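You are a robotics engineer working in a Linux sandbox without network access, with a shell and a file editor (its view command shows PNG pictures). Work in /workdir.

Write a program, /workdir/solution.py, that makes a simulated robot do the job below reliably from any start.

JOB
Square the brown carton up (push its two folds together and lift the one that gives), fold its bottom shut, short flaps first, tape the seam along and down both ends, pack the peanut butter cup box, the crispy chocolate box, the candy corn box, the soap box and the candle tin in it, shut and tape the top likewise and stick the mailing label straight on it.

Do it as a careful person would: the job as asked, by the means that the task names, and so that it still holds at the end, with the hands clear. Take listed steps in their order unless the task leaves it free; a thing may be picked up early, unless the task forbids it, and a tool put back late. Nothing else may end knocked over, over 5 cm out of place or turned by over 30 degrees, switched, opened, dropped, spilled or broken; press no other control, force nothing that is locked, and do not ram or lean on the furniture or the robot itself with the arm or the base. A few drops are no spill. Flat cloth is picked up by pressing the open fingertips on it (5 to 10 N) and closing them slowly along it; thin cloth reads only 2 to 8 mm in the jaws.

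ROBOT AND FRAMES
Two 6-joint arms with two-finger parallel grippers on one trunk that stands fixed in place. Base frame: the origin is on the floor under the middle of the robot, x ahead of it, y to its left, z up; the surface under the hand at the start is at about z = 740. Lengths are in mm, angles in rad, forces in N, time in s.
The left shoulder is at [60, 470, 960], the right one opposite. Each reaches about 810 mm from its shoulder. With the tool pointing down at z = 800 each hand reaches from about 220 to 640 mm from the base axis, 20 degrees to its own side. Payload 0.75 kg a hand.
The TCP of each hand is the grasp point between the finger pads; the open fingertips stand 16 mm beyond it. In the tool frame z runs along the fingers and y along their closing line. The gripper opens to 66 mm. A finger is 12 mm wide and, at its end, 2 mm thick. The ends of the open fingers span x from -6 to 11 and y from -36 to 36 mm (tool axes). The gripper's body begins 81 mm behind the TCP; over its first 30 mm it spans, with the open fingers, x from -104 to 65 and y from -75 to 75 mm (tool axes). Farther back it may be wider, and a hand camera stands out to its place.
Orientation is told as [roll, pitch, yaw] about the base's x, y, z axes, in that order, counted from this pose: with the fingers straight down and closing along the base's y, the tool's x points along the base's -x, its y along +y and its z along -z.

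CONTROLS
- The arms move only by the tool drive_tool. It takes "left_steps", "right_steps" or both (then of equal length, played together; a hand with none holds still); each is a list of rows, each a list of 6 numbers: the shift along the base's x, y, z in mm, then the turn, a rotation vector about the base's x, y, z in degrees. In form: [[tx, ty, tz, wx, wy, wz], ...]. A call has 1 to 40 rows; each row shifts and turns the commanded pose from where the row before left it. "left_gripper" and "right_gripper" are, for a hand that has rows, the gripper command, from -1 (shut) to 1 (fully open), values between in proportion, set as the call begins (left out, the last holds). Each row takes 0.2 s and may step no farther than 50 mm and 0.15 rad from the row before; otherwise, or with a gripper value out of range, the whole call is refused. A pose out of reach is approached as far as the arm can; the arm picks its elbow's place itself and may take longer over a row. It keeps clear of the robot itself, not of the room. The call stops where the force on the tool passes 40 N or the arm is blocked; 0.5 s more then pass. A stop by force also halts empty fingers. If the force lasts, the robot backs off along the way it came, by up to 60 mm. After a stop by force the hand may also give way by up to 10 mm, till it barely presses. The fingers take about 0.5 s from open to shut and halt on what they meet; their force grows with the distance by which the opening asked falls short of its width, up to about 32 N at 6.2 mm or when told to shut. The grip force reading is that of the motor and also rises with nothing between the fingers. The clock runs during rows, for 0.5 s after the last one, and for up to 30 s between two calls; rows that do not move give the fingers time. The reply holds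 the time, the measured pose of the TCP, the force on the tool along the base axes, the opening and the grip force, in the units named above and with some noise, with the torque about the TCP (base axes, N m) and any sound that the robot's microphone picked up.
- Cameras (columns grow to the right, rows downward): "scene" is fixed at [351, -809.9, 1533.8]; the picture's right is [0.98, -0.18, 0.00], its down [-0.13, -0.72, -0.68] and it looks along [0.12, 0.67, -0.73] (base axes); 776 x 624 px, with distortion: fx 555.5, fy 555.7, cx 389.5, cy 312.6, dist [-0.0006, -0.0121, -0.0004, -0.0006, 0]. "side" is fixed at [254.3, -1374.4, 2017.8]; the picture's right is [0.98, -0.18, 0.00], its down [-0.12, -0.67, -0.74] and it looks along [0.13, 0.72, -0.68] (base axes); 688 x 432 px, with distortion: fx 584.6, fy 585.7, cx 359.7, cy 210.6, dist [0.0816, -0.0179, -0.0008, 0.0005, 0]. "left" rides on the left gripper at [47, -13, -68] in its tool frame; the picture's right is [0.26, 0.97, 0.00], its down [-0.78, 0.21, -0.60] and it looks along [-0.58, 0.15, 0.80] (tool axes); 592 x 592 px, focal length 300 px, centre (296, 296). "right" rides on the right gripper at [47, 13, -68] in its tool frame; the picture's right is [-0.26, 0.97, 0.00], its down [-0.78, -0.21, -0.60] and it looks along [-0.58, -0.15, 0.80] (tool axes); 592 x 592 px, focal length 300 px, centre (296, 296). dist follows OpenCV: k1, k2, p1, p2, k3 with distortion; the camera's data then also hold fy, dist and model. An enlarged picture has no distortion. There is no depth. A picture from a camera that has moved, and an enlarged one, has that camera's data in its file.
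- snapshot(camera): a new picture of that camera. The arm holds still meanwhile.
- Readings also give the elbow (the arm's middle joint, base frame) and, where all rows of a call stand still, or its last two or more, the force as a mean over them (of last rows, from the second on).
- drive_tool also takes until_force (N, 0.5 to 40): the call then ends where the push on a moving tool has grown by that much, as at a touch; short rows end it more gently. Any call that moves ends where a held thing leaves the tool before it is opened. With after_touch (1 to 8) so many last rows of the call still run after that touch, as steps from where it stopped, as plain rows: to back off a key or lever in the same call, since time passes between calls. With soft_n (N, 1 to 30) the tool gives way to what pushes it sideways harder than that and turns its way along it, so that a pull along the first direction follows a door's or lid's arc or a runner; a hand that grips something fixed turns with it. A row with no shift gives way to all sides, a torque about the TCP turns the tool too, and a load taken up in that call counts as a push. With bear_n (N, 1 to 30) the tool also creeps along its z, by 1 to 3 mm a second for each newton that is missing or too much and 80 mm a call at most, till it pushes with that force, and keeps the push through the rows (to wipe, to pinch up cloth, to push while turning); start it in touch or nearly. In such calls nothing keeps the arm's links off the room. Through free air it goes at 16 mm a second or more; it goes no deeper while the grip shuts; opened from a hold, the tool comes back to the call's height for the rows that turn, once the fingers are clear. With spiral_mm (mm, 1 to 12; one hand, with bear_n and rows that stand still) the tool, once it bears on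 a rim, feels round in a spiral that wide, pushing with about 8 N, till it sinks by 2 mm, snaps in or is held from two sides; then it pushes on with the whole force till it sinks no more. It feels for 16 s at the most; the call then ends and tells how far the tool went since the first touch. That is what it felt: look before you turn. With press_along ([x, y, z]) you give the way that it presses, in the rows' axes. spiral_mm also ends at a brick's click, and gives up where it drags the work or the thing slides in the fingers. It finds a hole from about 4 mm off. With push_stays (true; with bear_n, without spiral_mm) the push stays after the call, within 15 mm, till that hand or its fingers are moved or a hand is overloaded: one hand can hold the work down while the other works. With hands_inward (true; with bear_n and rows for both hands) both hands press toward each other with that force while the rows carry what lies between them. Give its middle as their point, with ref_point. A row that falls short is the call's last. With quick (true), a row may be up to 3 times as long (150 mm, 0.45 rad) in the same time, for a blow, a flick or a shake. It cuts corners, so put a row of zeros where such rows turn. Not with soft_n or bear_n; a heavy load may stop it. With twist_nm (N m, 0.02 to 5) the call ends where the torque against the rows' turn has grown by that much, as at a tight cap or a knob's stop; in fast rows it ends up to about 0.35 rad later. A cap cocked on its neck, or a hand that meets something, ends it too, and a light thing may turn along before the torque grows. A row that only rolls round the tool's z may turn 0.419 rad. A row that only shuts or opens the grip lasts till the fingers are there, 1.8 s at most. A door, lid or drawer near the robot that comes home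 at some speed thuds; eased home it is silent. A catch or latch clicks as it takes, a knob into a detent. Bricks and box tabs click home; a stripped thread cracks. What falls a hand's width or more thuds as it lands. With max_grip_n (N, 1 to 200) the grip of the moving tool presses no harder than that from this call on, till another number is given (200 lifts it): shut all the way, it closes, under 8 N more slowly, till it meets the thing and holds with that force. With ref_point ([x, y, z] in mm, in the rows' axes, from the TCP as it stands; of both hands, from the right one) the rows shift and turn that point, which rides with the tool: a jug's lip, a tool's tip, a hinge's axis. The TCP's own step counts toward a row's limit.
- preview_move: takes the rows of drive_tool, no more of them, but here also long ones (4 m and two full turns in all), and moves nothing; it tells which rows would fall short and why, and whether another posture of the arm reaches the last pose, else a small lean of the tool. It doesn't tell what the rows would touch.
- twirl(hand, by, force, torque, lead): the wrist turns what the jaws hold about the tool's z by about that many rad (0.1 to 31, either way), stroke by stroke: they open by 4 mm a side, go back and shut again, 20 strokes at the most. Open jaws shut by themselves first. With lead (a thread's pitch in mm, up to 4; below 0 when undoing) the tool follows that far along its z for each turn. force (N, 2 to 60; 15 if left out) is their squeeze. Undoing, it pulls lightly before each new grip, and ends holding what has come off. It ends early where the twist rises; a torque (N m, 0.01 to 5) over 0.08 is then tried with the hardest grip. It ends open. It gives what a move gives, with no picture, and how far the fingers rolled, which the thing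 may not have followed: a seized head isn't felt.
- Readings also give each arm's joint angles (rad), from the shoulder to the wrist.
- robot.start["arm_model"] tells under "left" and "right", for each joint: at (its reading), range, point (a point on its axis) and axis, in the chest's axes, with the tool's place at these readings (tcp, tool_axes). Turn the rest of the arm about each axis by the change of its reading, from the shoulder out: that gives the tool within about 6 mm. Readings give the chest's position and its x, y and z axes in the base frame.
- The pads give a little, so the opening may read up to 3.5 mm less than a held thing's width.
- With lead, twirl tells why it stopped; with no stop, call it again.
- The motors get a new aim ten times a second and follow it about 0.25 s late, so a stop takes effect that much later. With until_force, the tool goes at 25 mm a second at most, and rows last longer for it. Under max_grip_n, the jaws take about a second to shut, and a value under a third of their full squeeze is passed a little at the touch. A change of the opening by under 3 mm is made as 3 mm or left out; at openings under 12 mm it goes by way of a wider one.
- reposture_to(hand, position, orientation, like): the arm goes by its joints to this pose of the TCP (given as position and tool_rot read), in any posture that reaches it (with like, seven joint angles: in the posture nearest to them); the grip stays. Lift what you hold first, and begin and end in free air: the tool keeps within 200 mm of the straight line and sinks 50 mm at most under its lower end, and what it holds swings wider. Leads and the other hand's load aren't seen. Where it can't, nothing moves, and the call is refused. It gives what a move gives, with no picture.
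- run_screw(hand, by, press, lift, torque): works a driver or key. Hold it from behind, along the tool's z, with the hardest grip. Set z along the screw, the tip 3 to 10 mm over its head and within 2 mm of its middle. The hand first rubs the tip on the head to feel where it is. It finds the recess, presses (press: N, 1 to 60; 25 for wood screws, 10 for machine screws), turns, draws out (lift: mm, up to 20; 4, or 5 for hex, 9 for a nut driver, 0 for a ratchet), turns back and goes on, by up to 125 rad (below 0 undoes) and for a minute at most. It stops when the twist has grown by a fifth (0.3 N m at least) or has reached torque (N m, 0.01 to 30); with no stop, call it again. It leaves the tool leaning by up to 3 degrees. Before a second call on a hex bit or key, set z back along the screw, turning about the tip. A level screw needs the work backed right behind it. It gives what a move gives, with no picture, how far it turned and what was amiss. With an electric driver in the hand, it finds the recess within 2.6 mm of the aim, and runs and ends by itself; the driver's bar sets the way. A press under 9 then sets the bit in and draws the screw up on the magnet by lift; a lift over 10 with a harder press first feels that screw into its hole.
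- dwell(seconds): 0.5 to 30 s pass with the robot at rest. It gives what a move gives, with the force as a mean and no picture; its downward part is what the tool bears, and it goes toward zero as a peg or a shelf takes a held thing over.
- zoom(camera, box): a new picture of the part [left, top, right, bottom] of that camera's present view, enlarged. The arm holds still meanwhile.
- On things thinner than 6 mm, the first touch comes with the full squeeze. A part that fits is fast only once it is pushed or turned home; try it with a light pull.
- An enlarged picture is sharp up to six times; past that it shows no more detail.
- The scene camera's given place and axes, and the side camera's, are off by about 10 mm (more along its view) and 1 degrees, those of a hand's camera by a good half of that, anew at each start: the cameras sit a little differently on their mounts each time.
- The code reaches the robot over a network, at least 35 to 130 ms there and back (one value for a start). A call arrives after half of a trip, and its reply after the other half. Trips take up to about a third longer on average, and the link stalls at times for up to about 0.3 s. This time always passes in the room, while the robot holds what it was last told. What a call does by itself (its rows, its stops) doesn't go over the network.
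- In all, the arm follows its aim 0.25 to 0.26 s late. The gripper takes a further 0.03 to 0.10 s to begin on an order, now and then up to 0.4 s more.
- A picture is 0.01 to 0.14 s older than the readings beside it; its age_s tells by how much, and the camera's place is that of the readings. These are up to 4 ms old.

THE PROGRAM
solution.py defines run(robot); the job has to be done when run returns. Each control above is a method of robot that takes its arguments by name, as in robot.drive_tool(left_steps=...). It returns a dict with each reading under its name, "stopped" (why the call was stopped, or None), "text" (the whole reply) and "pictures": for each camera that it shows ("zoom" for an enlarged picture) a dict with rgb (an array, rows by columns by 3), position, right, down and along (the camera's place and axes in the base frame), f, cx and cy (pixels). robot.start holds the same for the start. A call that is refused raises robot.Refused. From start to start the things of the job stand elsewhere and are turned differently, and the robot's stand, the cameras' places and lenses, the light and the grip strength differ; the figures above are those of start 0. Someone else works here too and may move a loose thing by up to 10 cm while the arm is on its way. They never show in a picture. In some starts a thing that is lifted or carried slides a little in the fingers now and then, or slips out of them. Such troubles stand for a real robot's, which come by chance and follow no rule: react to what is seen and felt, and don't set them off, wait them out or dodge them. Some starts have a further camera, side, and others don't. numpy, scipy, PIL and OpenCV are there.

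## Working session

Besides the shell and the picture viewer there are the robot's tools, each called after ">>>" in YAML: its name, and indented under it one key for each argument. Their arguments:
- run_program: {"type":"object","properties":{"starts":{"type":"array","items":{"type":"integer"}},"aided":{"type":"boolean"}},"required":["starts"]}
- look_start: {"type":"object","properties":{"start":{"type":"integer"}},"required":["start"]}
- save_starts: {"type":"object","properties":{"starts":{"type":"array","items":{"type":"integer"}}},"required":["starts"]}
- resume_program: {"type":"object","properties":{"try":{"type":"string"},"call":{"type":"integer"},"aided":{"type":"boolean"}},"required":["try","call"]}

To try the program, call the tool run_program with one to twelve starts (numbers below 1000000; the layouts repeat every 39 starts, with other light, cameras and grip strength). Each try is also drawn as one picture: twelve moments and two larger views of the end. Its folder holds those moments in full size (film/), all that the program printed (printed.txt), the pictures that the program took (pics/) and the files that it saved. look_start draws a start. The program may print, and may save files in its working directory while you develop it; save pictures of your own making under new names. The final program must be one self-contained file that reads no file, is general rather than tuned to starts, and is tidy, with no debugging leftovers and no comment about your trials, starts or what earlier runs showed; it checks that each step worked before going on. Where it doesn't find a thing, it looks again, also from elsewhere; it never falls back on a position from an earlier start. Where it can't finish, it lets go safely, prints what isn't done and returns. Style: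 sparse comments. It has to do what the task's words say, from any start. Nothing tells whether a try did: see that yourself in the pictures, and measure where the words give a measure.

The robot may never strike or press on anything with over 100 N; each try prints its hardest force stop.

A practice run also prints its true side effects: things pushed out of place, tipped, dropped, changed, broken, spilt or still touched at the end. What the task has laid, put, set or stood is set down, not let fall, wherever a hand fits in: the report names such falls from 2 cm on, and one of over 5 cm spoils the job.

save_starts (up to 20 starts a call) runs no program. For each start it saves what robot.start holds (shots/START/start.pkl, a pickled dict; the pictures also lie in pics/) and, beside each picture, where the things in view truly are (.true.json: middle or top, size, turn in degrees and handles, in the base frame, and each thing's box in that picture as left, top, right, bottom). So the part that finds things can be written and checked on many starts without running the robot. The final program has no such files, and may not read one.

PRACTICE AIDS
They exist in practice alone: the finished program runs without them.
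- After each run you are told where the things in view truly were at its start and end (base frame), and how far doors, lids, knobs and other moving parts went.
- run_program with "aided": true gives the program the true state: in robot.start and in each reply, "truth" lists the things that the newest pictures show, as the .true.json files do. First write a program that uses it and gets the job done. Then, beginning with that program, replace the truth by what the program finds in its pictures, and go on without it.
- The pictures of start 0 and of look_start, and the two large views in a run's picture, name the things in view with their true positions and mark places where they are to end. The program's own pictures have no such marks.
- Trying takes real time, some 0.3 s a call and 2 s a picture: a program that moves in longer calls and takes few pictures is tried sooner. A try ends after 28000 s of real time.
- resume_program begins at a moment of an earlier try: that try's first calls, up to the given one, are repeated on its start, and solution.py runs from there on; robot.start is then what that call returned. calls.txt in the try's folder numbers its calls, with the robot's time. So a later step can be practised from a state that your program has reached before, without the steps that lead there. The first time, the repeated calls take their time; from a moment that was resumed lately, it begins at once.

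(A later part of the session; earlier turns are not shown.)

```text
truly, parts that move: brown carton back wall turns from 90 (shut) to 0 (open) degrees: 178 at the start, 45 to 178 on the way, 92.2 at the end; brown carton left wall turns from 90 (shut) to 0 (open) degrees: 2 at the start, 2 to 135 on the way, 87.8 at the end; brown carton back top flap turns from 90 (shut) to 0 (open) degrees: 0 at the start, 0 to 90.3 on the way, 90.2 at the end; brown carton back bottom flap turns from 90 (shut) to 0 (open) degrees: 0 at the start, 0 to 90.5 on the way, 90 at the end; brown carton right wall turns from 90 (shut) to 0 (open) degrees: 2 at the start, 2 to 135 on the way, 87.8 at the end; brown carton front top flap turns from 90 (shut) to 0 (open) degrees: 0 at the start, -0.2 to 90.3 on the way, 90.2 at the end; brown carton front bottom flap turns from 90 (shut) to 0 (open) degrees: 0.1 at the start, 0.1 to 90.5 on the way, 90 at the end; brown carton left top flap turns from 90 (shut) to 0 (open) degrees: 0 at the start, -0.1 to 102.9 on the way, 89.9 at the end
The label is 0.3 degrees off straight.

start 243: the program ran to its end; ended at 1124 s after 575 calls; force stops 0; side effects: none; picture: runs/130_start243/film.png
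truly, at the start (base frame, mm): brown carton middle [440.0, 94.0, 742.0], turned -110.0 degrees; peanut butter cup box middle [446.0, 312.0, 760.0], turned -161.0 degrees; brown carton inside top [398.0, 109.0, 828.0], turned -110.0 degrees; crispy chocolate box middle [415.0, 400.0, 759.0], turned -159.0 degrees; candy corn box middle [573.0, 356.0, 761.0], turned -164.0 degrees; soap box middle [538.0, 443.0, 761.0], turned -161.0 degrees; candle tin middle [639.0, 437.0, 764.0], turned 109.0 degrees; mailing label middle [502.0, -467.0, 821.0], turned -73.0 degrees; brown carton back bottom flap middle [295.0, -34.0, 752.0], turned to 0.0 degrees (shut 90.0, open 0.0); brown carton back wall middle [383.0, -66.0, 752.0], turned to 178.0 degrees (shut 90.0, open 0.0); brown carton back top flap middle [472.0, -97.0, 752.0], turned to 0.0 degrees (shut 90.0, open 0.0); brown carton front bottom flap middle [352.0, 126.0, 742.0], turned to 0.0 degrees (shut 90.0, open 0.0); brown carton left bottom flap middle [367.0, 157.0, 749.0], turned to 0.0 degrees (shut 90.0, open 0.0); brown carton left wall middle [452.0, 127.0, 749.0], turned to 2.0 degrees (shut 90.0, open 0.0); treat board middle [521.0, 386.0, 743.0], turned 109.0 degrees; brown carton front top flap middle [529.0, 63.0, 742.0], turned to 0.0 degrees (shut 90.0, open 0.0)
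truly, at the end (base frame, mm): brown carton middle [438.0, 51.0, 792.0], turned -33.0 degrees; peanut butter cup box middle [348.0, -38.0, 761.0], turned 148.0 degrees; brown carton inside top [391.0, -22.0, 748.0], turned -33.0 degrees; crispy chocolate box middle [380.0, 31.0, 760.0], turned 148.0 degrees; candy corn box middle [378.0, 32.0, 788.0], turned 149.0 degrees; soap box middle [327.0, -17.0, 791.0], turned 148.0 degrees; candle tin middle [384.0, -54.0, 790.0], turned 80.0 degrees; mailing label middle [377.0, -58.0, 845.0], turned 57.0 degrees; brown carton left top flap middle [328.0, 20.0, 839.0], turned to 89.9 degrees (shut 90.0, open 0.0); brown carton back top flap middle [373.0, -62.0, 843.0], turned to 90.2 degrees (shut 90.0, open 0.0); brown carton front top flap middle [414.0, 15.0, 843.0], turned to 90.2 degrees (shut 90.0, open 0.0); brown carton back wall middle [349.0, -98.0, 792.0], turned to 92.2 degrees (shut 90.0, open 0.0); brown carton right top flap middle [459.0, -67.0, 835.0], turned to 95.0 degrees (shut 90.0, open 0.0); brown carton left wall middle [291.0, 42.0, 792.0], turned to 87.8 degrees (shut 90.0, open 0.0); brown carton right wall middle [496.0, -89.0, 792.0], turned to 87.8 degrees (shut 90.0, open 0.0); brown carton left bottom flap middle [328.0, 20.0, 745.0], turned to 89.7 degrees (shut 90.0, open 0.0)
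truly, parts that move: brown carton back bottom flap turns from 90 (shut) to 0 (open) degrees: 0 at the start, 0 to 90.5 on the way, 90 at the end; brown carton back wall turns from 90 (shut) to 0 (open) degrees: 178 at the start, 45 to 178 on the way, 92.2 at the end; brown carton back top flap turns from 90 (shut) to 0 (open) degrees: 0 at the start, -1.4 to 90.3 on the way, 90.2 at the end; brown carton front bottom flap turns from 90 (shut) to 0 (open) degrees: 0 at the start, 0 to 90.5 on the way, 90 at the end; brown carton left bottom flap turns from 90 (shut) to 0 (open) degrees: 0 at the start, -0.8 to 156.9 on the way, 89.7 at the end; brown carton left wall turns from 90 (shut) to 0 (open) degrees: 2 at the start, 2 to 135 on the way, 87.8 at the end; brown carton front top flap turns from 90 (shut) to 0 (open) degrees: 0 at the start, 0 to 90.3 on the way, 90.2 at the end; brown carton right top flap turns from 90 (shut) to 0 (open) degrees: -0 at the start, -0.2 to 156.4 on the way, 95 at the end
The label is 0.0 degrees off straight.

start 244: the program ran to its end; ended at 1342 s after 708 calls; force stops 0; side effects: none; picture: runs/130_start244/film.png
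truly, at the start (base frame, mm): brown carton middle [401.0, 53.0, 742.0], turned -95.0 degrees; peanut butter cup box middle [482.0, 500.0, 760.0], turned 61.0 degrees; brown carton inside top [357.0, 57.0, 828.0], turned -95.0 degrees; crispy chocolate box middle [564.0, 455.0, 759.0], turned 63.0 degrees; candy corn box middle [417.0, 382.0, 761.0], turned 58.0 degrees; soap box middle [501.0, 341.0, 761.0], turned 61.0 degrees; candle tin middle [423.0, 278.0, 764.0], turned -29.0 degrees; mailing label middle [477.0, -487.0, 821.0], turned -88.0 degrees; brown carton front bottom flap middle [307.0, 62.0, 742.0], turned to 0.0 degrees (shut 90.0, open 0.0); brown carton left wall middle [404.0, 88.0, 749.0], turned to 2.0 degrees (shut 90.0, open 0.0); brown carton left bottom flap middle [315.0, 96.0, 749.0], turned to 0.0 degrees (shut 90.0, open 0.0); brown carton back wall middle [385.0, -116.0, 752.0], turned to 178.0 degrees (shut 90.0, open 0.0); brown carton back bottom flap middle [292.0, -108.0, 752.0], turned to 0.0 degrees (shut 90.0, open 0.0); brown carton front top flap middle [494.0, 44.0, 742.0], turned to 0.0 degrees (shut 90.0, open 0.0); brown carton left top flap middle [494.0, 80.0, 749.0], turned to 0.0 degrees (shut 90.0, open 0.0); brown carton right wall middle [382.0, -151.0, 745.0], turned to 2.0 degrees (shut 90.0, open 0.0)
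truly, at the end (base frame, mm): brown carton middle [437.0, 63.0, 792.0], turned -30.0 degrees; peanut butter cup box middle [347.0, -26.0, 761.0], turned 154.0 degrees; brown carton inside top [393.0, -12.0, 748.0], turned -30.0 degrees; crispy chocolate box middle [385.0, 37.0, 760.0], turned 149.0 degrees; candy corn box middle [378.0, 43.0, 788.0], turned 150.0 degrees; soap box middle [322.0, -5.0, 790.0], turned 149.0 degrees; candle tin middle [381.0, -41.0, 793.0], turned -30.0 degrees; mailing label middle [379.0, -50.0, 845.0], turned 59.0 degrees; brown carton back top flap middle [376.0, -52.0, 843.0], turned to 90.2 degrees (shut 90.0, open 0.0); brown carton left top flap middle [329.0, 28.0, 839.0], turned to 89.9 degrees (shut 90.0, open 0.0); brown carton front top flap middle [415.0, 26.0, 843.0], turned to 90.2 degrees (shut 90.0, open 0.0); brown carton back wall middle [354.0, -90.0, 792.0], turned to 92.1 degrees (shut 90.0, open 0.0); brown carton right top flap middle [463.0, -54.0, 836.0], turned to 93.8 degrees (shut 90.0, open 0.0); brown carton left wall middle [290.0, 48.0, 792.0], turned to 87.9 degrees (shut 90.0, open 0.0); brown carton right wall middle [501.0, -75.0, 792.0], turned to 87.9 degrees (shut 90.0, open 0.0); brown carton left bottom flap middle [329.0, 28.0, 745.0], turned to 89.7 degrees (shut 90.0, open 0.0)
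truly, parts that move: brown carton front bottom flap turns from 90 (shut) to 0 (open) degrees: 0 at the start, 0 to 90.4 on the way, 90 at the end; brown carton left wall turns from 90 (shut) to 0 (open) degrees: 2 at the start, 2 to 135 on the way, 87.9 at the end; brown carton left bottom flap turns from 90 (shut) to 0 (open) degrees: 0 at the start, -0.4 to 155 on the way, 89.7 at the end; brown carton back wall turns from 90 (shut) to 0 (open) degrees: 178 at the start, 45 to 178 on the way, 92.1 at the end; brown carton back bottom flap turns from 90 (shut) to 0 (open) degrees: 0 at the start, 0 to 90.5 on the way, 90 at the end; brown carton front top flap turns from 90 (shut) to 0 (open) degrees: 0 at the start, 0 to 90.3 on the way, 90.2 at the end; brown carton left top flap turns from 90 (shut) to 0 (open) degrees: 0 at the start, -0.1 to 101.7 on the way, 89.9 at the end; brown carton right wall turns from 90 (shut) to 0 (open) degrees: 2 at the start, 2 to 135 on the way, 87.9 at the end
Trying to tape the bottom: the tape does not cover the seam and both ends
Trying to tape the top: stopped in row 10 (right hand): the held thing left the tool; the commanded pose is now the measured one
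The label is 0.6 degrees off straight.

start 245: the program ran to its end; ended at 1107 s after 588 calls; force stops 0; side effects: none; picture: runs/130_start245/film.png
truly, at the start (base frame, mm): brown carton middle [485.0, 77.0, 742.0], turned -88.0 degrees; peanut butter cup box middle [612.0, 384.0, 760.0], turned -25.0 degrees; brown carton inside top [440.0, 75.0, 828.0], turned -88.0 degrees; crispy chocolate box middle [573.0, 300.0, 759.0], turned -23.0 degrees; candy corn box middle [489.0, 441.0, 761.0], turned -28.0 degrees; soap box middle [455.0, 355.0, 761.0], turned -25.0 degrees; candle tin middle [386.0, 428.0, 764.0], turned -115.0 degrees; mailing label middle [449.0, -497.0, 821.0], turned -93.0 degrees; brown carton back bottom flap middle [398.0, -97.0, 752.0], turned to 0.0 degrees (shut 90.0, open 0.0); treat board middle [507.0, 384.0, 743.0], turned -115.0 degrees; brown carton front bottom flap middle [391.0, 73.0, 742.0], turned to 0.0 degrees (shut 90.0, open 0.0); brown carton left bottom flap middle [394.0, 108.0, 749.0], turned to 0.0 degrees (shut 90.0, open 0.0); brown carton right bottom flap middle [403.0, -132.0, 745.0], turned to -0.0 degrees (shut 90.0, open 0.0); brown carton back wall middle [492.0, -93.0, 752.0], turned to 178.0 degrees (shut 90.0, open 0.0); brown carton left wall middle [484.0, 112.0, 749.0], turned to 2.0 degrees (shut 90.0, open 0.0); brown carton back top flap middle [586.0, -89.0, 752.0], turned to 0.0 degrees (shut 90.0, open 0.0)
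truly, at the end (base frame, mm): brown carton middle [439.0, 48.0, 792.0], turned -32.0 degrees; peanut butter cup box middle [353.0, -44.0, 761.0], turned -29.0 degrees; brown carton inside top [393.0, -25.0, 748.0], turned -32.0 degrees; crispy chocolate box middle [383.0, 28.0, 760.0], turned -31.0 degrees; candy corn box middle [382.0, 28.0, 788.0], turned -32.0 degrees; soap box middle [328.0, -22.0, 791.0], turned -31.0 degrees; mailing label middle [377.0, -61.0, 845.0], turned 58.0 degrees; brown carton back top flap middle [376.0, -66.0, 843.0], turned to 90.1 degrees (shut 90.0, open 0.0); brown carton left top flap middle [330.0, 16.0, 839.0], turned to 89.9 degrees (shut 90.0, open 0.0); brown carton front top flap middle [416.0, 12.0, 843.0], turned to 90.1 degrees (shut 90.0, open 0.0); brown carton back wall middle [353.0, -103.0, 792.0], turned to 92.2 degrees (shut 90.0, open 0.0); brown carton right top flap middle [462.0, -70.0, 837.0], turned to 93.4 degrees (shut 90.0, open 0.0); brown carton left wall middle [292.0, 37.0, 792.0], turned to 87.8 degrees (shut 90.0, open 0.0); brown carton right wall middle [499.0, -92.0, 792.0], turned to 87.8 degrees (shut 90.0, open 0.0); brown carton left bottom flap middle [330.0, 16.0, 745.0], turned to 89.7 degrees (shut 90.0, open 0.0); brown carton back bottom flap middle [376.0, -66.0, 742.0], turned to 90.0 degrees (shut 90.0, open 0.0)
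truly, parts that move: brown carton back bottom flap turns from 90 (shut) to 0 (open) degrees: 0 at the start, 0 to 90.5 on the way, 90 at the end; brown carton front bottom flap turns from 90 (shut) to 0 (open) degrees: 0 at the start, 0 to 90.5 on the way, 90 at the end; brown carton left bottom flap turns from 90 (shut) to 0 (open) degrees: 0 at the start, -0.1 to 154.4 on the way, 89.7 at the end; brown carton right bottom flap turns from 90 (shut) to 0 (open) degrees: -0 at the start, -0.3 to 155 on the way, 90.2 at the end; brown carton back wall turns from 90 (shut) to 0 (open) degrees: 178 at the start, 45 to 178 on the way, 92.2 at the end; brown carton left wall turns from 90 (shut) to 0 (open) degrees: 2 at the start, 2 to 135 on the way, 87.8 at the end; brown carton back top flap turns from 90 (shut) to 0 (open) degrees: 0 at the start, -1.1 to 90.3 on the way, 90.1 at the end; brown carton right wall turns from 90 (shut) to 0 (open) degrees: 2 at the start, 2 to 92.4 on the way, 87.8 at the end
The label is 0.7 degrees off straight.

start 246: the program ran to its end; ended at 1110 s after 568 calls; force stops 0; side effects: none; picture: runs/130_start246/film.png
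truly, at the start (base frame, mm): brown carton middle [376.0, 118.0, 742.0], turned -82.0 degrees; peanut butter cup box middle [635.0, 433.0, 760.0], turned -34.0 degrees; brown carton inside top [332.0, 112.0, 829.0], turned -82.0 degrees; crispy chocolate box middle [584.0, 356.0, 759.0], turned -32.0 degrees; candy corn box middle [522.0, 508.0, 761.0], turned -37.0 degrees; soap box middle [475.0, 428.0, 761.0], turned -34.0 degrees; candle tin middle [419.0, 511.0, 764.0], turned -124.0 degrees; mailing label middle [399.0, -413.0, 821.0], turned -102.0 degrees; brown carton back wall middle [400.0, -50.0, 752.0], turned to 178.0 degrees (shut 90.0, open 0.0); brown carton back bottom flap middle [308.0, -63.0, 752.0], turned to -0.0 degrees (shut 90.0, open 0.0); brown carton right bottom flap middle [316.0, -98.0, 745.0], turned to 0.4 degrees (shut 90.0, open 0.0); brown carton front bottom flap middle [284.0, 105.0, 742.0], turned to 0.0 degrees (shut 90.0, open 0.0); brown carton back top flap middle [493.0, -37.0, 752.0], turned to 0.0 degrees (shut 90.0, open 0.0); brown carton left wall middle [372.0, 153.0, 749.0], turned to 2.0 degrees (shut 90.0, open 0.0); brown carton left bottom flap middle [283.0, 140.0, 749.0], turned to 0.0 degrees (shut 90.0, open 0.0); brown carton front top flap middle [469.0, 131.0, 742.0], turned to 0.0 degrees (shut 90.0, open 0.0)
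truly, at the end (base frame, mm): brown carton middle [420.0, 67.0, 792.0], turned -29.0 degrees; peanut butter cup box middle [336.0, -30.0, 761.0], turned -27.0 degrees; brown carton inside top [378.0, -8.0, 748.0], turned -29.0 degrees; crispy chocolate box middle [363.0, 42.0, 760.0], turned -29.0 degrees; candy corn box middle [362.0, 44.0, 788.0], turned -28.0 degrees; soap box middle [314.0, -5.0, 791.0], turned -29.0 degrees; candle tin middle [371.0, -39.0, 791.0], turned -158.0 degrees; mailing label middle [365.0, -47.0, 845.0], turned 61.0 degrees; brown carton back top flap middle [362.0, -49.0, 843.0], turned to 90.2 degrees (shut 90.0, open 0.0); brown carton left top flap middle [312.0, 30.0, 839.0], turned to 89.9 degrees (shut 90.0, open 0.0); brown carton front top flap middle [399.0, 30.0, 843.0], turned to 90.2 degrees (shut 90.0, open 0.0); brown carton back wall middle [341.0, -87.0, 792.0], turned to 92.2 degrees (shut 90.0, open 0.0); brown carton right top flap middle [448.0, -50.0, 837.0], turned to 93.1 degrees (shut 90.0, open 0.0); brown carton left wall middle [274.0, 50.0, 792.0], turned to 87.8 degrees (shut 90.0, open 0.0); black tape gun middle [425.0, -275.0, 775.0], turned -12.0 degrees; brown carton right wall middle [487.0, -70.0, 792.0], turned to 87.8 degrees (shut 90.0, open 0.0)
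truly, parts that move: brown carton back wall turns from 90 (shut) to 0 (open) degrees: 178 at the start, 45 to 178 on the way, 92.2 at the end; brown carton back bottom flap turns from 90 (shut) to 0 (open) degrees: -0 at the start, -0.8 to 90.4 on the way, 90 at the end; brown carton right bottom flap turns from 90 (shut) to 0 (open) degrees: 0.4 at the start, 0.1 to 155.5 on the way, 90.2 at the end; brown carton front bottom flap turns from 90 (shut) to 0 (open) degrees: 0 at the start, 0 to 90.4 on the way, 90 at the end; brown carton back top flap turns from 90 (shut) to 0 (open) degrees: 0 at the start, -1.4 to 90.3 on the way, 90.2 at the end; brown carton left wall turns from 90 (shut) to 0 (open) degrees: 2 at the start, 2 to 135 on the way, 87.8 at the end; brown carton left bottom flap turns from 90 (shut) to 0 (open) degrees: 0 at the start, -0.2 to 155.1 on the way, 89.7 at the end; brown carton front top flap turns from 90 (shut) to 0 (open) degrees: 0 at the start, 0 to 90.3 on the way, 90.2 at the end
The label is 0.7 degrees off straight.

start 247: the program ran to its end; ended at 1094 s after 564 calls; force stops 0; side effects: none; picture: runs/130_start247/film.png
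truly, at the start (base frame, mm): brown carton middle [471.0, 28.0, 742.0], turned -100.0 degrees; peanut butter cup box middle [692.0, 447.0, 760.0], turned 12.0 degrees; brown carton inside top [427.0, 36.0, 829.0], turned -100.0 degrees; crispy chocolate box middle [711.0, 356.0, 759.0], turned 14.0 degrees; candy corn box middle [560.0, 419.0, 761.0], turned 9.0 degrees; soap box middle [584.0, 329.0, 761.0], turned 12.0 degrees; candle tin middle [485.0, 347.0, 764.0], turned -78.0 degrees; mailing label middle [476.0, -486.0, 821.0], turned -82.0 degrees; brown carton back bottom flap middle [351.0, -124.0, 752.0], turned to 0.0 degrees (shut 90.0, open 0.0); brown carton right bottom flap middle [349.0, -159.0, 745.0], turned to -0.0 degrees (shut 90.0, open 0.0); brown carton back wall middle [443.0, -139.0, 752.0], turned to 178.0 degrees (shut 90.0, open 0.0); brown carton front bottom flap middle [379.0, 44.0, 742.0], turned to 0.0 degrees (shut 90.0, open 0.0); brown carton left bottom flap middle [388.0, 78.0, 749.0], turned to 0.0 degrees (shut 90.0, open 0.0); brown carton right wall middle [437.0, -174.0, 745.0], turned to 2.0 degrees (shut 90.0, open 0.0); brown carton left wall middle [477.0, 63.0, 749.0], turned to 2.0 degrees (shut 90.0, open 0.0); brown carton back top flap middle [536.0, -155.0, 752.0], turned to -0.1 degrees (shut 90.0, open 0.0)
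truly, at the end (base frame, mm): brown carton middle [434.0, 58.0, 792.0], turned -30.0 degrees; peanut butter cup box middle [345.0, -38.0, 761.0], turned -29.0 degrees; brown carton inside top [390.0, -17.0, 748.0], turned -30.0 degrees; crispy chocolate box middle [375.0, 31.0, 760.0], turned -31.0 degrees; candy corn box middle [375.0, 36.0, 788.0], turned -30.0 degrees; soap box middle [322.0, -13.0, 792.0], turned -31.0 degrees; candle tin middle [381.0, -49.0, 791.0], turned -91.0 degrees; mailing label middle [379.0, -59.0, 845.0], turned 61.0 degrees; brown carton back top flap middle [373.0, -58.0, 843.0], turned to 90.2 degrees (shut 90.0, open 0.0); brown carton left top flap middle [325.0, 22.0, 839.0], turned to 89.9 degrees (shut 90.0, open 0.0); brown carton front top flap middle [412.0, 20.0, 843.0], turned to 90.1 degrees (shut 90.0, open 0.0); brown carton back wall middle [352.0, -95.0, 792.0], turned to 92.2 degrees (shut 90.0, open 0.0); brown carton right top flap middle [460.0, -60.0, 836.0], turned to 94.5 degrees (shut 90.0, open 0.0); brown carton left wall middle [287.0, 43.0, 792.0], turned to 87.8 degrees (shut 90.0, open 0.0); brown carton right wall middle [498.0, -80.0, 792.0], turned to 87.8 degrees (shut 90.0, open 0.0); brown carton left bottom flap middle [325.0, 22.0, 745.0], turned to 89.7 degrees (shut 90.0, open 0.0)
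truly, parts that move: brown carton back bottom flap turns from 90 (shut) to 0 (open) degrees: 0 at the start, 0 to 90.5 on the way, 90 at the end; brown carton right bottom flap turns from 90 (shut) to 0 (open) degrees: -0 at the start, -0.3 to 156.2 on the way, 91 at the end; brown carton back wall turns from 90 (shut) to 0 (open) degrees: 178 at the start, 45 to 178 on the way, 92.2 at the end; brown carton front bottom flap turns from 90 (shut) to 0 (open) degrees: 0 at the start, 0 to 90.5 on the way, 90 at the end; brown carton left bottom flap turns from 90 (shut) to 0 (open) degrees: 0 at the start, -0.3 to 155.6 on the way, 89.7 at the end; brown carton right wall turns from 90 (shut) to 0 (open) degrees: 2 at the start, 2 to 135 on the way, 87.8 at the end; brown carton left wall turns from 90 (shut) to 0 (open) degrees: 2 at the start, 2 to 135 on the way, 87.8 at the end; brown carton back top flap turns from 90 (shut) to 0 (open) degrees: -0.1 at the start, -0.3 to 90.3 on the way, 90.2 at the end
The label is 0.7 degrees off straight.

start 248: the program ran to its end; ended at 1069 s after 559 calls; force stops 0; side effects: none; picture: runs/130_start248/film.png
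truly, at the start (base frame, mm): brown carton middle [387.0, 50.0, 742.0], turned -81.0 degrees; peanut butter cup box middle [363.0, 371.0, 760.0], turned 170.0 degrees; brown carton inside top [343.0, 42.0, 828.0], turned -81.0 degrees; crispy chocolate box middle [379.0, 462.0, 759.0], turned 172.0 degrees; candy corn box middle [496.0, 347.0, 761.0], turned 167.0 degrees; soap box middle [507.0, 439.0, 761.0], turned 170.0 degrees; candle tin middle [592.0, 385.0, 764.0], turned 80.0 degrees; mailing label middle [462.0, -483.0, 821.0], turned -95.0 degrees; brown carton front bottom flap middle [295.0, 34.0, 742.0], turned to 0.0 degrees (shut 90.0, open 0.0); brown carton left bottom flap middle [293.0, 69.0, 749.0], turned to 0.0 degrees (shut 90.0, open 0.0); brown carton left wall middle [382.0, 84.0, 749.0], turned to 2.0 degrees (shut 90.0, open 0.0); brown carton back wall middle [415.0, -118.0, 752.0], turned to 178.0 degrees (shut 90.0, open 0.0); brown carton back bottom flap middle [323.0, -133.0, 752.0], turned to 0.0 degrees (shut 90.0, open 0.0); brown carton left top flap middle [470.0, 99.0, 749.0], turned to 0.0 degrees (shut 90.0, open 0.0); brown carton front top flap middle [480.0, 65.0, 742.0], turned to 0.0 degrees (shut 90.0, open 0.0); brown carton right bottom flap middle [332.0, -167.0, 745.0], turned to -0.0 degrees (shut 90.0, open 0.0)
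truly, at the end (base frame, mm): brown carton middle [438.0, 51.0, 792.0], turned -33.0 degrees; peanut butter cup box middle [345.0, -31.0, 761.0], turned 148.0 degrees; brown carton inside top [392.0, -22.0, 748.0], turned -33.0 degrees; crispy chocolate box middle [392.0, 28.0, 760.0], turned 145.0 degrees; candy corn box middle [389.0, 28.0, 788.0], turned 146.0 degrees; soap box middle [319.0, -14.0, 790.0], turned 146.0 degrees; candle tin middle [379.0, -50.0, 793.0], turned 57.0 degrees; mailing label middle [373.0, -57.0, 845.0], turned 57.0 degrees; brown carton left top flap middle [329.0, 20.0, 839.0], turned to 89.9 degrees (shut 90.0, open 0.0); brown carton back top flap middle [373.0, -62.0, 843.0], turned to 90.2 degrees (shut 90.0, open 0.0); brown carton front top flap middle [415.0, 15.0, 843.0], turned to 90.2 degrees (shut 90.0, open 0.0); brown carton back wall middle [350.0, -98.0, 792.0], turned to 92.2 degrees (shut 90.0, open 0.0); brown carton right top flap middle [460.0, -67.0, 836.0], turned to 94.4 degrees (shut 90.0, open 0.0); brown carton left wall middle [292.0, 42.0, 792.0], turned to 87.8 degrees (shut 90.0, open 0.0); brown carton right wall middle [497.0, -89.0, 792.0], turned to 87.8 degrees (shut 90.0, open 0.0); brown carton left bottom flap middle [329.0, 20.0, 745.0], turned to 89.7 degrees (shut 90.0, open 0.0)
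truly, parts that move: brown carton front bottom flap turns from 90 (shut) to 0 (open) degrees: 0 at the start, 0 to 90.5 on the way, 90 at the end; brown carton left bottom flap turns from 90 (shut) to 0 (open) degrees: 0 at the start, -0.7 to 155.2 on the way, 89.7 at the end; brown carton left wall turns from 90 (shut) to 0 (open) degrees: 2 at the start, 2 to 135 on the way, 87.8 at the end; brown carton back wall turns from 90 (shut) to 0 (open) degrees: 178 at the start, 45 to 178 on the way, 92.2 at the end; brown carton back bottom flap turns from 90 (shut) to 0 (open) degrees: 0 at the start, 0 to 90.5 on the way, 90 at the end; brown carton left top flap turns from 90 (shut) to 0 (open) degrees: 0 at the start, -1.2 to 101.8 on the way, 89.9 at the end; brown carton front top flap turns from 90 (shut) to 0 (open) degrees: 0 at the start, -0.3 to 90.3 on the way, 90.2 at the end; brown carton right bottom flap turns from 90 (shut) to 0 (open) degrees: -0 at the start, -0.3 to 156.8 on the way, 91 at the end
The label is 0.7 degrees off straight.
```

```bash
cd /workdir && ./sm 130 | cut -c1-400; python3 dev/ends.py 130 236 277 239 240 241 242 243 244 245 246 247 248
```

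```text
=== 236 L2
 weak carton s0.35 grasp 9.9 [6. 0. 3.] r r r r r r rr r r r rr rr r r r S grasp 11.1 [5.5 0. 3. ] r r r r r r rr r rr rr r rS r r Sr S END DONE @592 t=1108
=== 239 L5
 grasp 9.6 [3.5 0. 0. ] r r r r r r rr rr r r r rr r r r S grasp 9.6 [3.5 0. 0. ] r r r r r r rr rr rr r rr r r SrS END DONE @566 t=1087
=== 240 L6
 grasp 9.3 [4. 0. 1.5] r r r r r r rr r r r r r rr r r r S grasp 9.0 [3.5 0. 0. ] r r r r r r rr r r r rr r r SrS END DONE @578 t=1104
=== 241 L7
 grasp 0.9 [2.5 0. 0.5] r r r r r r rr r r r r r r r r S grasp 0.9 [4. 0. 1.] r r r r r r rr rr r r rr r r r SrS END DONE @555 t=1086
=== 242 L8
 grasp 0.3 [1.5 0. 1. ] r r r r r r rr r rr r rr r r r S grasp -0.3 [1. 0. 1.5] r r r r r r rr rr r r rr r r r S END DONE @554 t=1065
=== 243 L9
 weak carton s0.36 grasp 11.1 [5. 0. 2.5] r r r r r r rr r r r rr rr r r r S grasp 7.2 [-1. 0. 0.] r r r r r r rr rr r r r rr r r Sr S END DONE @575 t=1123
=== 244 L10
 grasp 9.9 [4. 0. 1.] bare 8 PRINT the tape does not cover the seam and both ends r r r r r r r r r S -- tape the bottom #1 @239 t=462 grasp 9.6 [4.5 0. 0.5] r r r r r r rr rr rr r rr r r r S STOP 568 tape/take_gun stopped in row 10 (right hand): the held thing left the tool PRINT stopped in row 10 (right hand): the held thing left the tool -- tape the top #1 @581 t=1094 grasp 9.9 [4.5 0. 2.5] r r
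=== 245 L11
 weak carton s0.36 grasp 2.4 [-1.5 0. 1. ] r r r r r rr rr r rr r r r r r S grasp 0.3 [-3. 0. 2.5] r r r r r r rr rr rr r rr r r SrS END DONE @588 t=1106
=== 246 L12
 grasp 0.6 [1.5 0. 1. ] r r r r r r rr r rr r rr r r r S grasp 10.2 [3.5 0. 1.5] r r r r r r rr rr rr r rr r r r SrS END DONE @568 t=1110
=== 247 L13
 weak carton s0.37 grasp 3.6 [4. 0. 1.5] r r r r r r rr r r r r r rr r r r S grasp -0.6 [2.5 0. 1. ] r r r r r r rr rr rr r rr r r r SrS END DONE @564 t=1094
=== 248 L14
 grasp -0.3 [1.5 0. 0. ] r r r r r r rr rr r r r r r r r S grasp -0.3 [ 1.5 0. -0.5] r r r r r r rr rr rr r rr r r r S END DONE @559 t=1069
=== 277 L4
 grasp 9.6 [ 3.5 0. -0.5] r r r r r r rr rr rr r rr r r r S grasp 4.2 [2.5 0. 0. ] r r r rr r rr rr r r rr r r r S END DONE @544 t=1112
236 2
277 2
239 2
240 2
241 2
242 2
243 3
244 3
245 3
246 2
247 2
248 2
```

View /workdir/v/a.png

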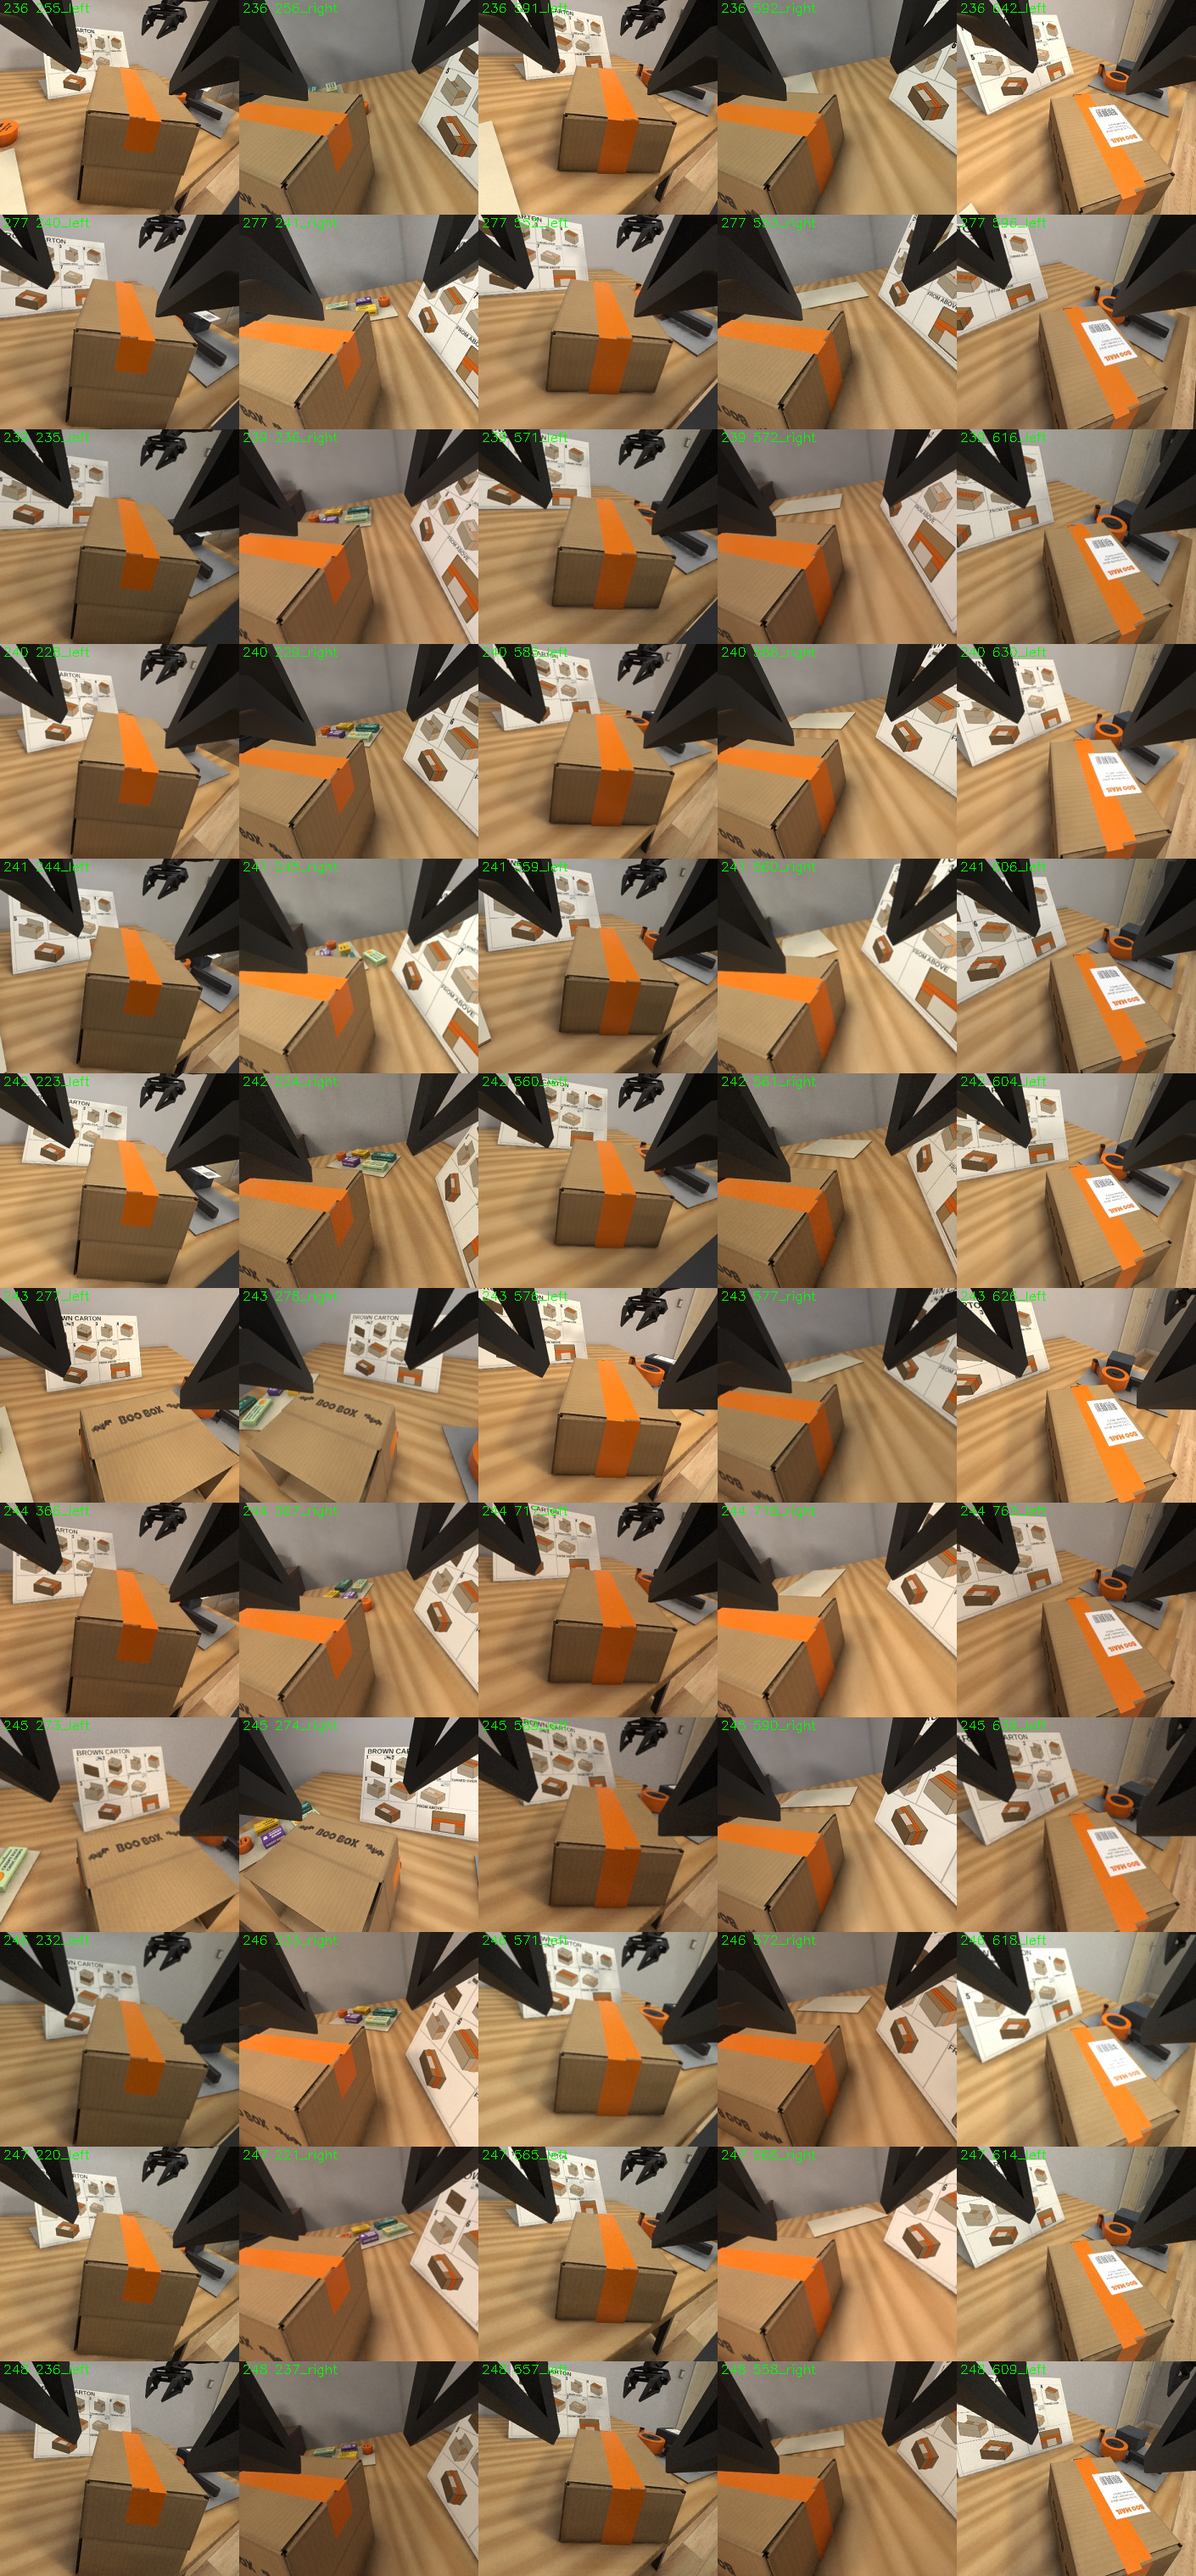

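```bash
cd /workdir && cat dev/ends.py; ALL=1 python3 dev/ends.py 130 243 244 245
```

```text
"""ends.py RUN starts...: the end-wall views after each taping and the last view"""
import sys,glob,json,os,cv2,numpy as np
run=sys.argv[1]; rows=[]
for s in sys.argv[2:]:
    d=f'/workdir/runs/{run}_start{s}'
    P=sorted(glob.glob(d+'/pics/*_left.png')+glob.glob(d+'/pics/*_right.png'))[2:]
    J=[json.load(open(p[:-4]+'.json')) for p in P]
    # end views: a left/right pair with low cameras that follow a pair within 5 calls
    N=[int(os.path.basename(p)[:3]) for p in P]
    idx=[i for i in range(2,len(P)-1) if 'left' in P[i] and 'right' in P[i+1] and N[i+1]==N[i]+1 and 'left' in P[i-2] and N[i-1]==N[i-2]+1 and N[i]-N[i-1]<=4 and N[i]>100]
    ims=[P[j] for i in (idx if os.environ.get("ALL") else idx[-2:]) for j in(i,i+1)]+[P[-2]]
    out=[]
    for p in ims:
        im=cv2.imread(p)[::-1,::-1][170:592,60:530].copy(); im=cv2.resize(im,(282,253),interpolation=cv2.INTER_AREA)
        cv2.putText(im,s+' '+os.path.basename(p)[:-4],(3,14),0,0.5,(0,255,0),1); out.append(im)
    while len(out)<5: out.append(out[0]*0)
    while len(out)%5: out.append(out[0]*0)
    rows+=[np.hstack(out[i:i+5]) for i in range(0,len(out),5)]; print(s,len(idx))
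cv2.imwrite('/workdir/v/a.png',np.vstack(rows))
243 3
244 3
245 3
```

View /workdir/v/a.png

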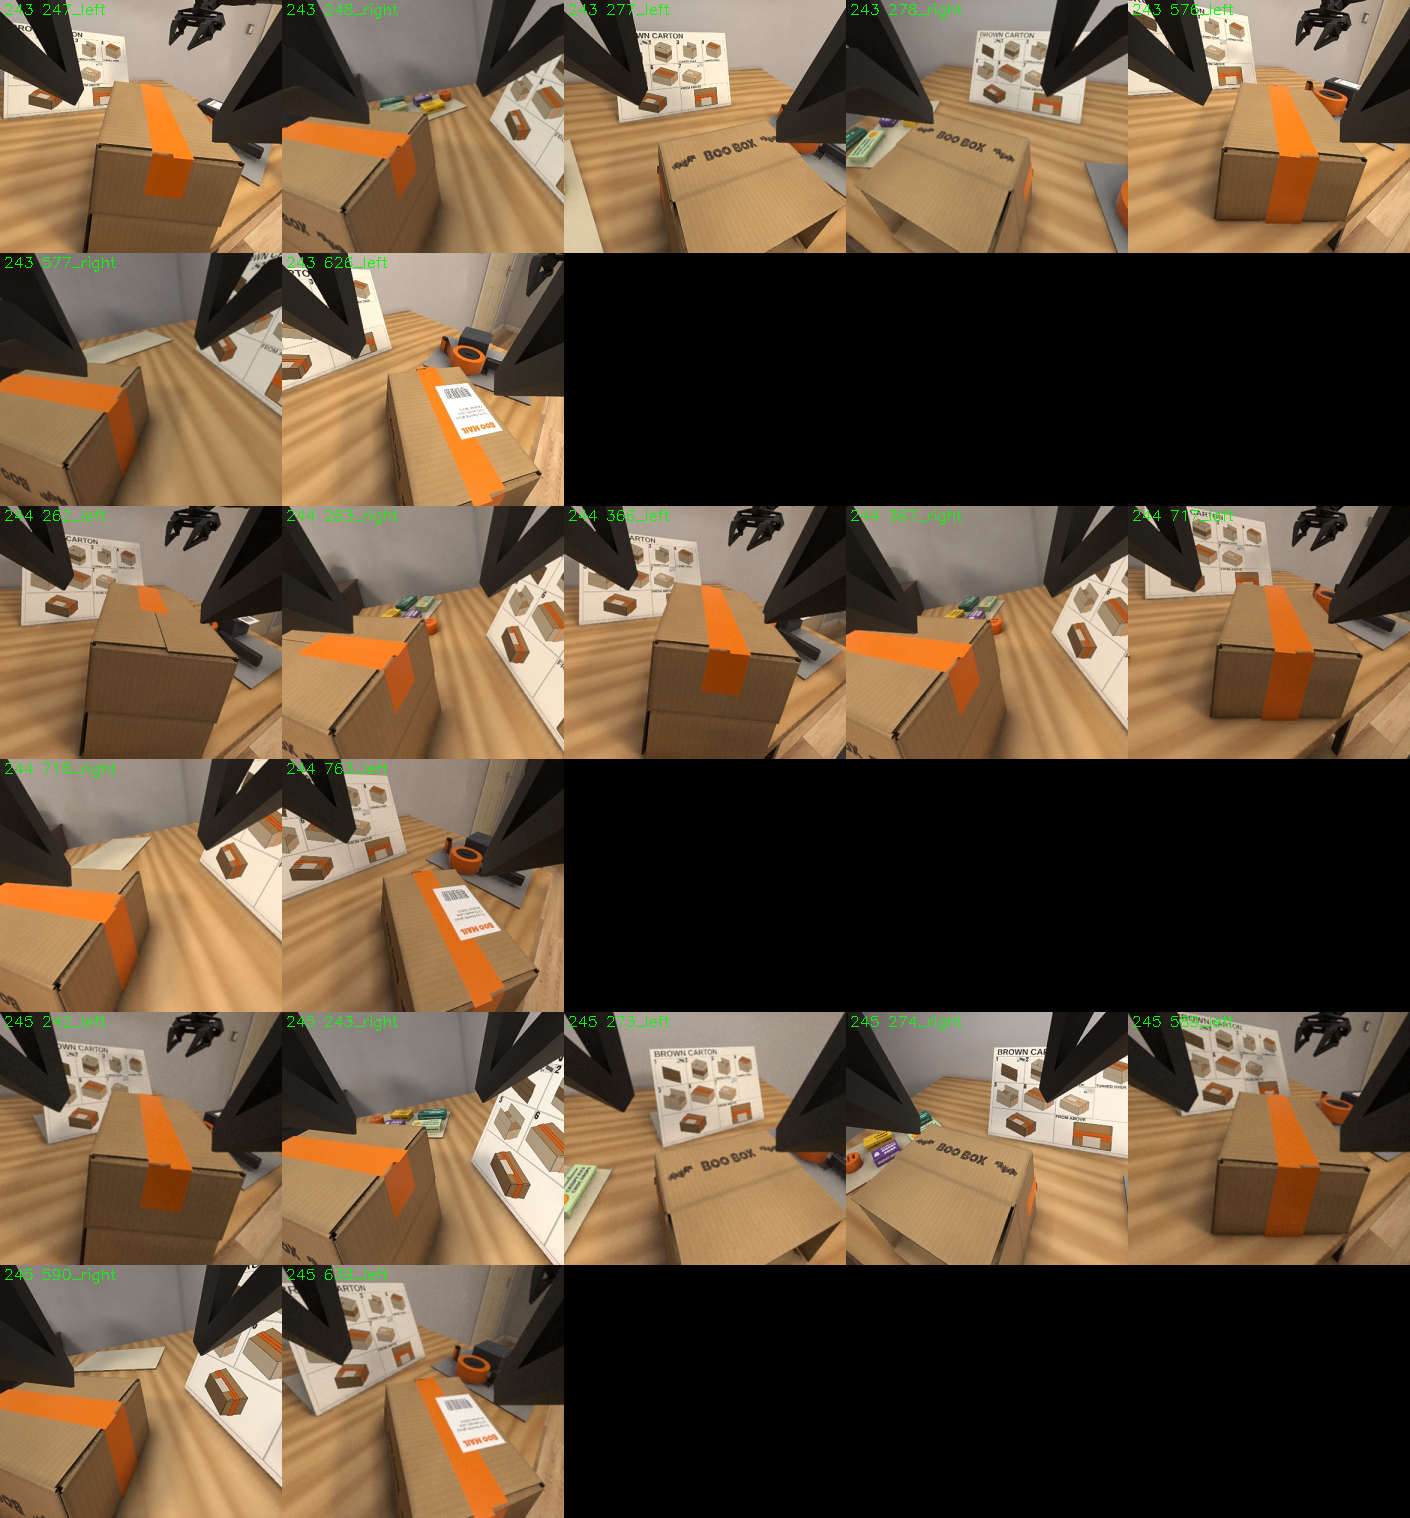

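```bash
cd /workdir && cat dev/rec.py | head -40; ./py dev/rec.py 130_start244 170 225 r | cut -c1-160
```

```text
"""rec.py RUN first last [l|r]: tip and error in the carton's axes"""
import sys,pickle; sys.path.insert(0,'/workdir/dev')
from sol import *
import glob
np.set_printoptions(precision=1, suppress=True, linewidth=220)
def load(run):
    f=open(glob.glob(f'/workdir/runs/{run}/rec.pkl')[0],'rb'); R=[]
    while True:
        try: R.append(pickle.load(f))
        except EOFError: return R
if __name__=='__main__':
    lo,hi=map(int,sys.argv[2:4])
    for r in load(sys.argv[1]):
        if lo<=r['n']<=hi and r['h'][0] in ''.join(sys.argv[4:5] or 'lr'):
            b=Place(*r['box']); I=lambda v:np.round(v).astype(int)
            print(r['n'],r['h'][0],r['where'].split('/')[-1],I(b.local(r['goal'])),'e',(r['tip']-r['goal'])@b.R,'r%.0f'%np.degrees(norm(to_rotvec(r['R']@r['GR'].T))),'F',I(r['F']@b.R),'read',I(np.array(r['force'])@b.R),'o%.0f'%r['opening'],*([(r['q']*100).round().astype(int)] if 'q' in sys.argv[5:] else []),r['heard'] or '')
170 r roll [  0 -55 942] e [ -0.5 -12.    5.7] r2 F [ 0  0 -9] read [ 3 -3  8] o22 rip
173 r roll [  0 -20 942] e [ -0.2 -14.9   3. ] r2 F [  0   0 -11] read [ 4 -2 10] o23 rip
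174 r roll [  0 -18 942] e [ -1.6 -10.1   4.2] r1 F [  0   0 -12] read [ 0 -1  6] o23 
175 r roll [  0 -16 942] e [ -1.3 -10.9   5. ] r1 F [  0   0 -14] read [-2 -1  8] o23 rip
176 r roll [  0  15 942] e [ -2.1 -12.4   2.7] r2 F [  0   0 -11] read [ 0 -1  8] o23 rip
177 r roll [  0  17 942] e [  0.4 -10.5   4.2] r2 F [  0   0 -12] read [-4 -1  7] o24 
178 r roll [  0  19 942] e [  1.9 -15.6   5.4] r3 F [  0   0 -14] read [ 2 -1 12] o24 
179 r roll [  0  50 942] e [-1.  -8.1  0.7] r1 F [  0   0 -11] read [-3 -3  4] o24 rip
180 r roll [  0  52 942] e [-0.9 -8.6  1.1] r1 F [  0   0 -12] read [-2 -2  6] o24 
181 r roll [  0  54 942] e [-1.2 -8.5  1.3] r1 F [  0   0 -14] read [-3 -2  5] o24 
182 r roll [  0  80 942] e [-0.5 -5.7 -1.7] r1 F [  0   0 -11] read [-5 -3  3] o24 
183 r roll [  0  82 942] e [-0.2 -5.6 -1.8] r1 F [  0   0 -12] read [-4 -2  4] o24 
184 r roll [  0  84 942] e [-0.1 -7.1 -2. ] r1 F [  0   0 -14] read [-5 -3  4] o24 
185 r roll [  0 114 942] e [ 0.4 -2.7 -3.8] r1 F [  0   0 -11] read [-4 -3  3] o24 snap
186 r roll [  0 116 942] e [ 1.1  2.  -3.2] r1 F [  0   0 -12] read [-2 -2  5] o24 
187 r roll [  0 118 942] e [ 3.4  1.8 -3.1] r2 F [  0   0 -14] read [3 1 9] o24 
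188 r roll [  0 148 950] e [ 4.2 -0.2  1.1] r1 F [0 0 0] read [-5 -4 -7] o22 
189 r face_wall [  0 147 917] e [-2.9 -1.7 -1.4] r1 F [0 0 0] read [ 0  0 -2] o22 
190 r face_wall [  0 147 917] e [0.5 2.2 1.2] r1 F [0 0 0] read [-6 -4 -6] o22 
194 r roll [  0 139 917] e [-1.2  4.  -4.6] r1 F [0 0 0] read [ 8  6 -2] o22 
195 r roll [  0 136 917] e [ 1.  -7.2  3.8] r2 F [ 0 -5  0] read [ 9 10 -3] o22 
196 r roll [  0 136 915] e [ 3.5 -7.1  4.6] r2 F [ 0 -6  0] read [ 1  4 -2] o22 
197 r roll [  0 136 913] e [ 4.3 -4.4  4.9] r2 F [ 0 -8  0] read [ 2  6 -1] o23 
198 r roll [  0 143 898] e [-0.1  3.1 -4.7] r0 F [0 0 0] read [ 0  0 -2] o21 
199 r roll [  0 136 898] e [-1.6 -3.3 -1.6] r1 F [ 0 -5  0] read [ 7 10 -3] o21 
200 r roll [  0 136 896] e [ 1.8 -6.4  0.3] r1 F [ 0 -6  0] read [-3  4 -3] o21 
201 r roll [  0 136 894] e [  3.9 -19.4   4.6] r2 F [ 0 -8  0] read [ 5 10 -3] o24 
202 r roll [  0 136 881] e [-4.3  4.2 -1.4] r1 F [ 0 -5  0] read [ 0  4 -2] o24 
203 r roll [  0 136 879] e [-2.6  1.4  3.1] r2 F [ 0 -6  0] read [-4  2 -5] o25 
204 r roll [  0 136 877] e [  5.6 -11.2   1.3] r2 F [ 0 -8  0] read [-1  8 -2] o27 
205 r roll [  0 136 886] e [-6.3 -9.  -1.4] r3 F [ 0 -5  0] read [ 5  9 -2] o27 
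206 r roll [  0 136 886] e [-1.8 -8.7  1.4] r3 F [ 0 -5  0] read [ 7 10 -1] o27 
207 r roll [  0 136 886] e [-0.6 -5.8  2.5] r3 F [ 0 -5  0] read [ 6 10  1] o27 
208 r return_gun [  0 148 904] e [ 1.6  1.9 -6.4] r1 F [0 0 0] read [-6 -2 -6] o23 
211 r return_gun [   0 -110  979] e [ 0.  -2.  -7.5] r0 F [0 0 0] read [-7  2 -7] o20 
212 r return_gun [-268 -207  951] e [-0.8 -0.6 -1.3] r1 F [0 0 0] read [ 4 -2 -5] o20 
213 r return_gun [-283 -205  937] e [-0.2 -0.2 -1.7] r1 F [0 0 0] read [ 6 -2 -6] o20 
214 r return_gun [-281 -204  806] e [-0.5  1.  -1.8] r0 F [0 0 0] read [ 1  0 -2] o20 
215 r return_gun [-281 -204  806] e [ 1.2 -1.2 -0.1] r0 F [0 0 0] read [ 1  0 -7] o20 
216 r return_gun [-279 -203  758] e [-0.3 -2.3  2.1] r1 F [0 0 0] read [0 0 0] o20 
217 r return_gun [-279 -203  758] e [-1.3 -1.9  0. ] r1 F [0 0 0] read [ 1 -1 -1] o20 
218 r return_gun [-279 -203  758] e [-1.6 -0.5 -0.8] r0 F [0 0 0] read [0 0 1] o52 
219 r return_gun [-282 -205  876] e [ 0.3 -0.3 -0.5] r0 F [0 0 0] read [ 0  0 -3] o52 
220 r rise [-282 -205 1008] e [ 0.3 -0.9 -1.9] r0 F [0 0 0] read [ 1 -1 -2] o52 
221 r inspect [-173  -32 1123] e [-0.3  0.  -1.4] r0 F [0 0 0] read [-3  1 -3] o66 
225 r tape [ -68 -204 1026] e [-1.2 -0.9 -0.3] r0 F [0 0 0] read [-5  6 -2] o66 
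```

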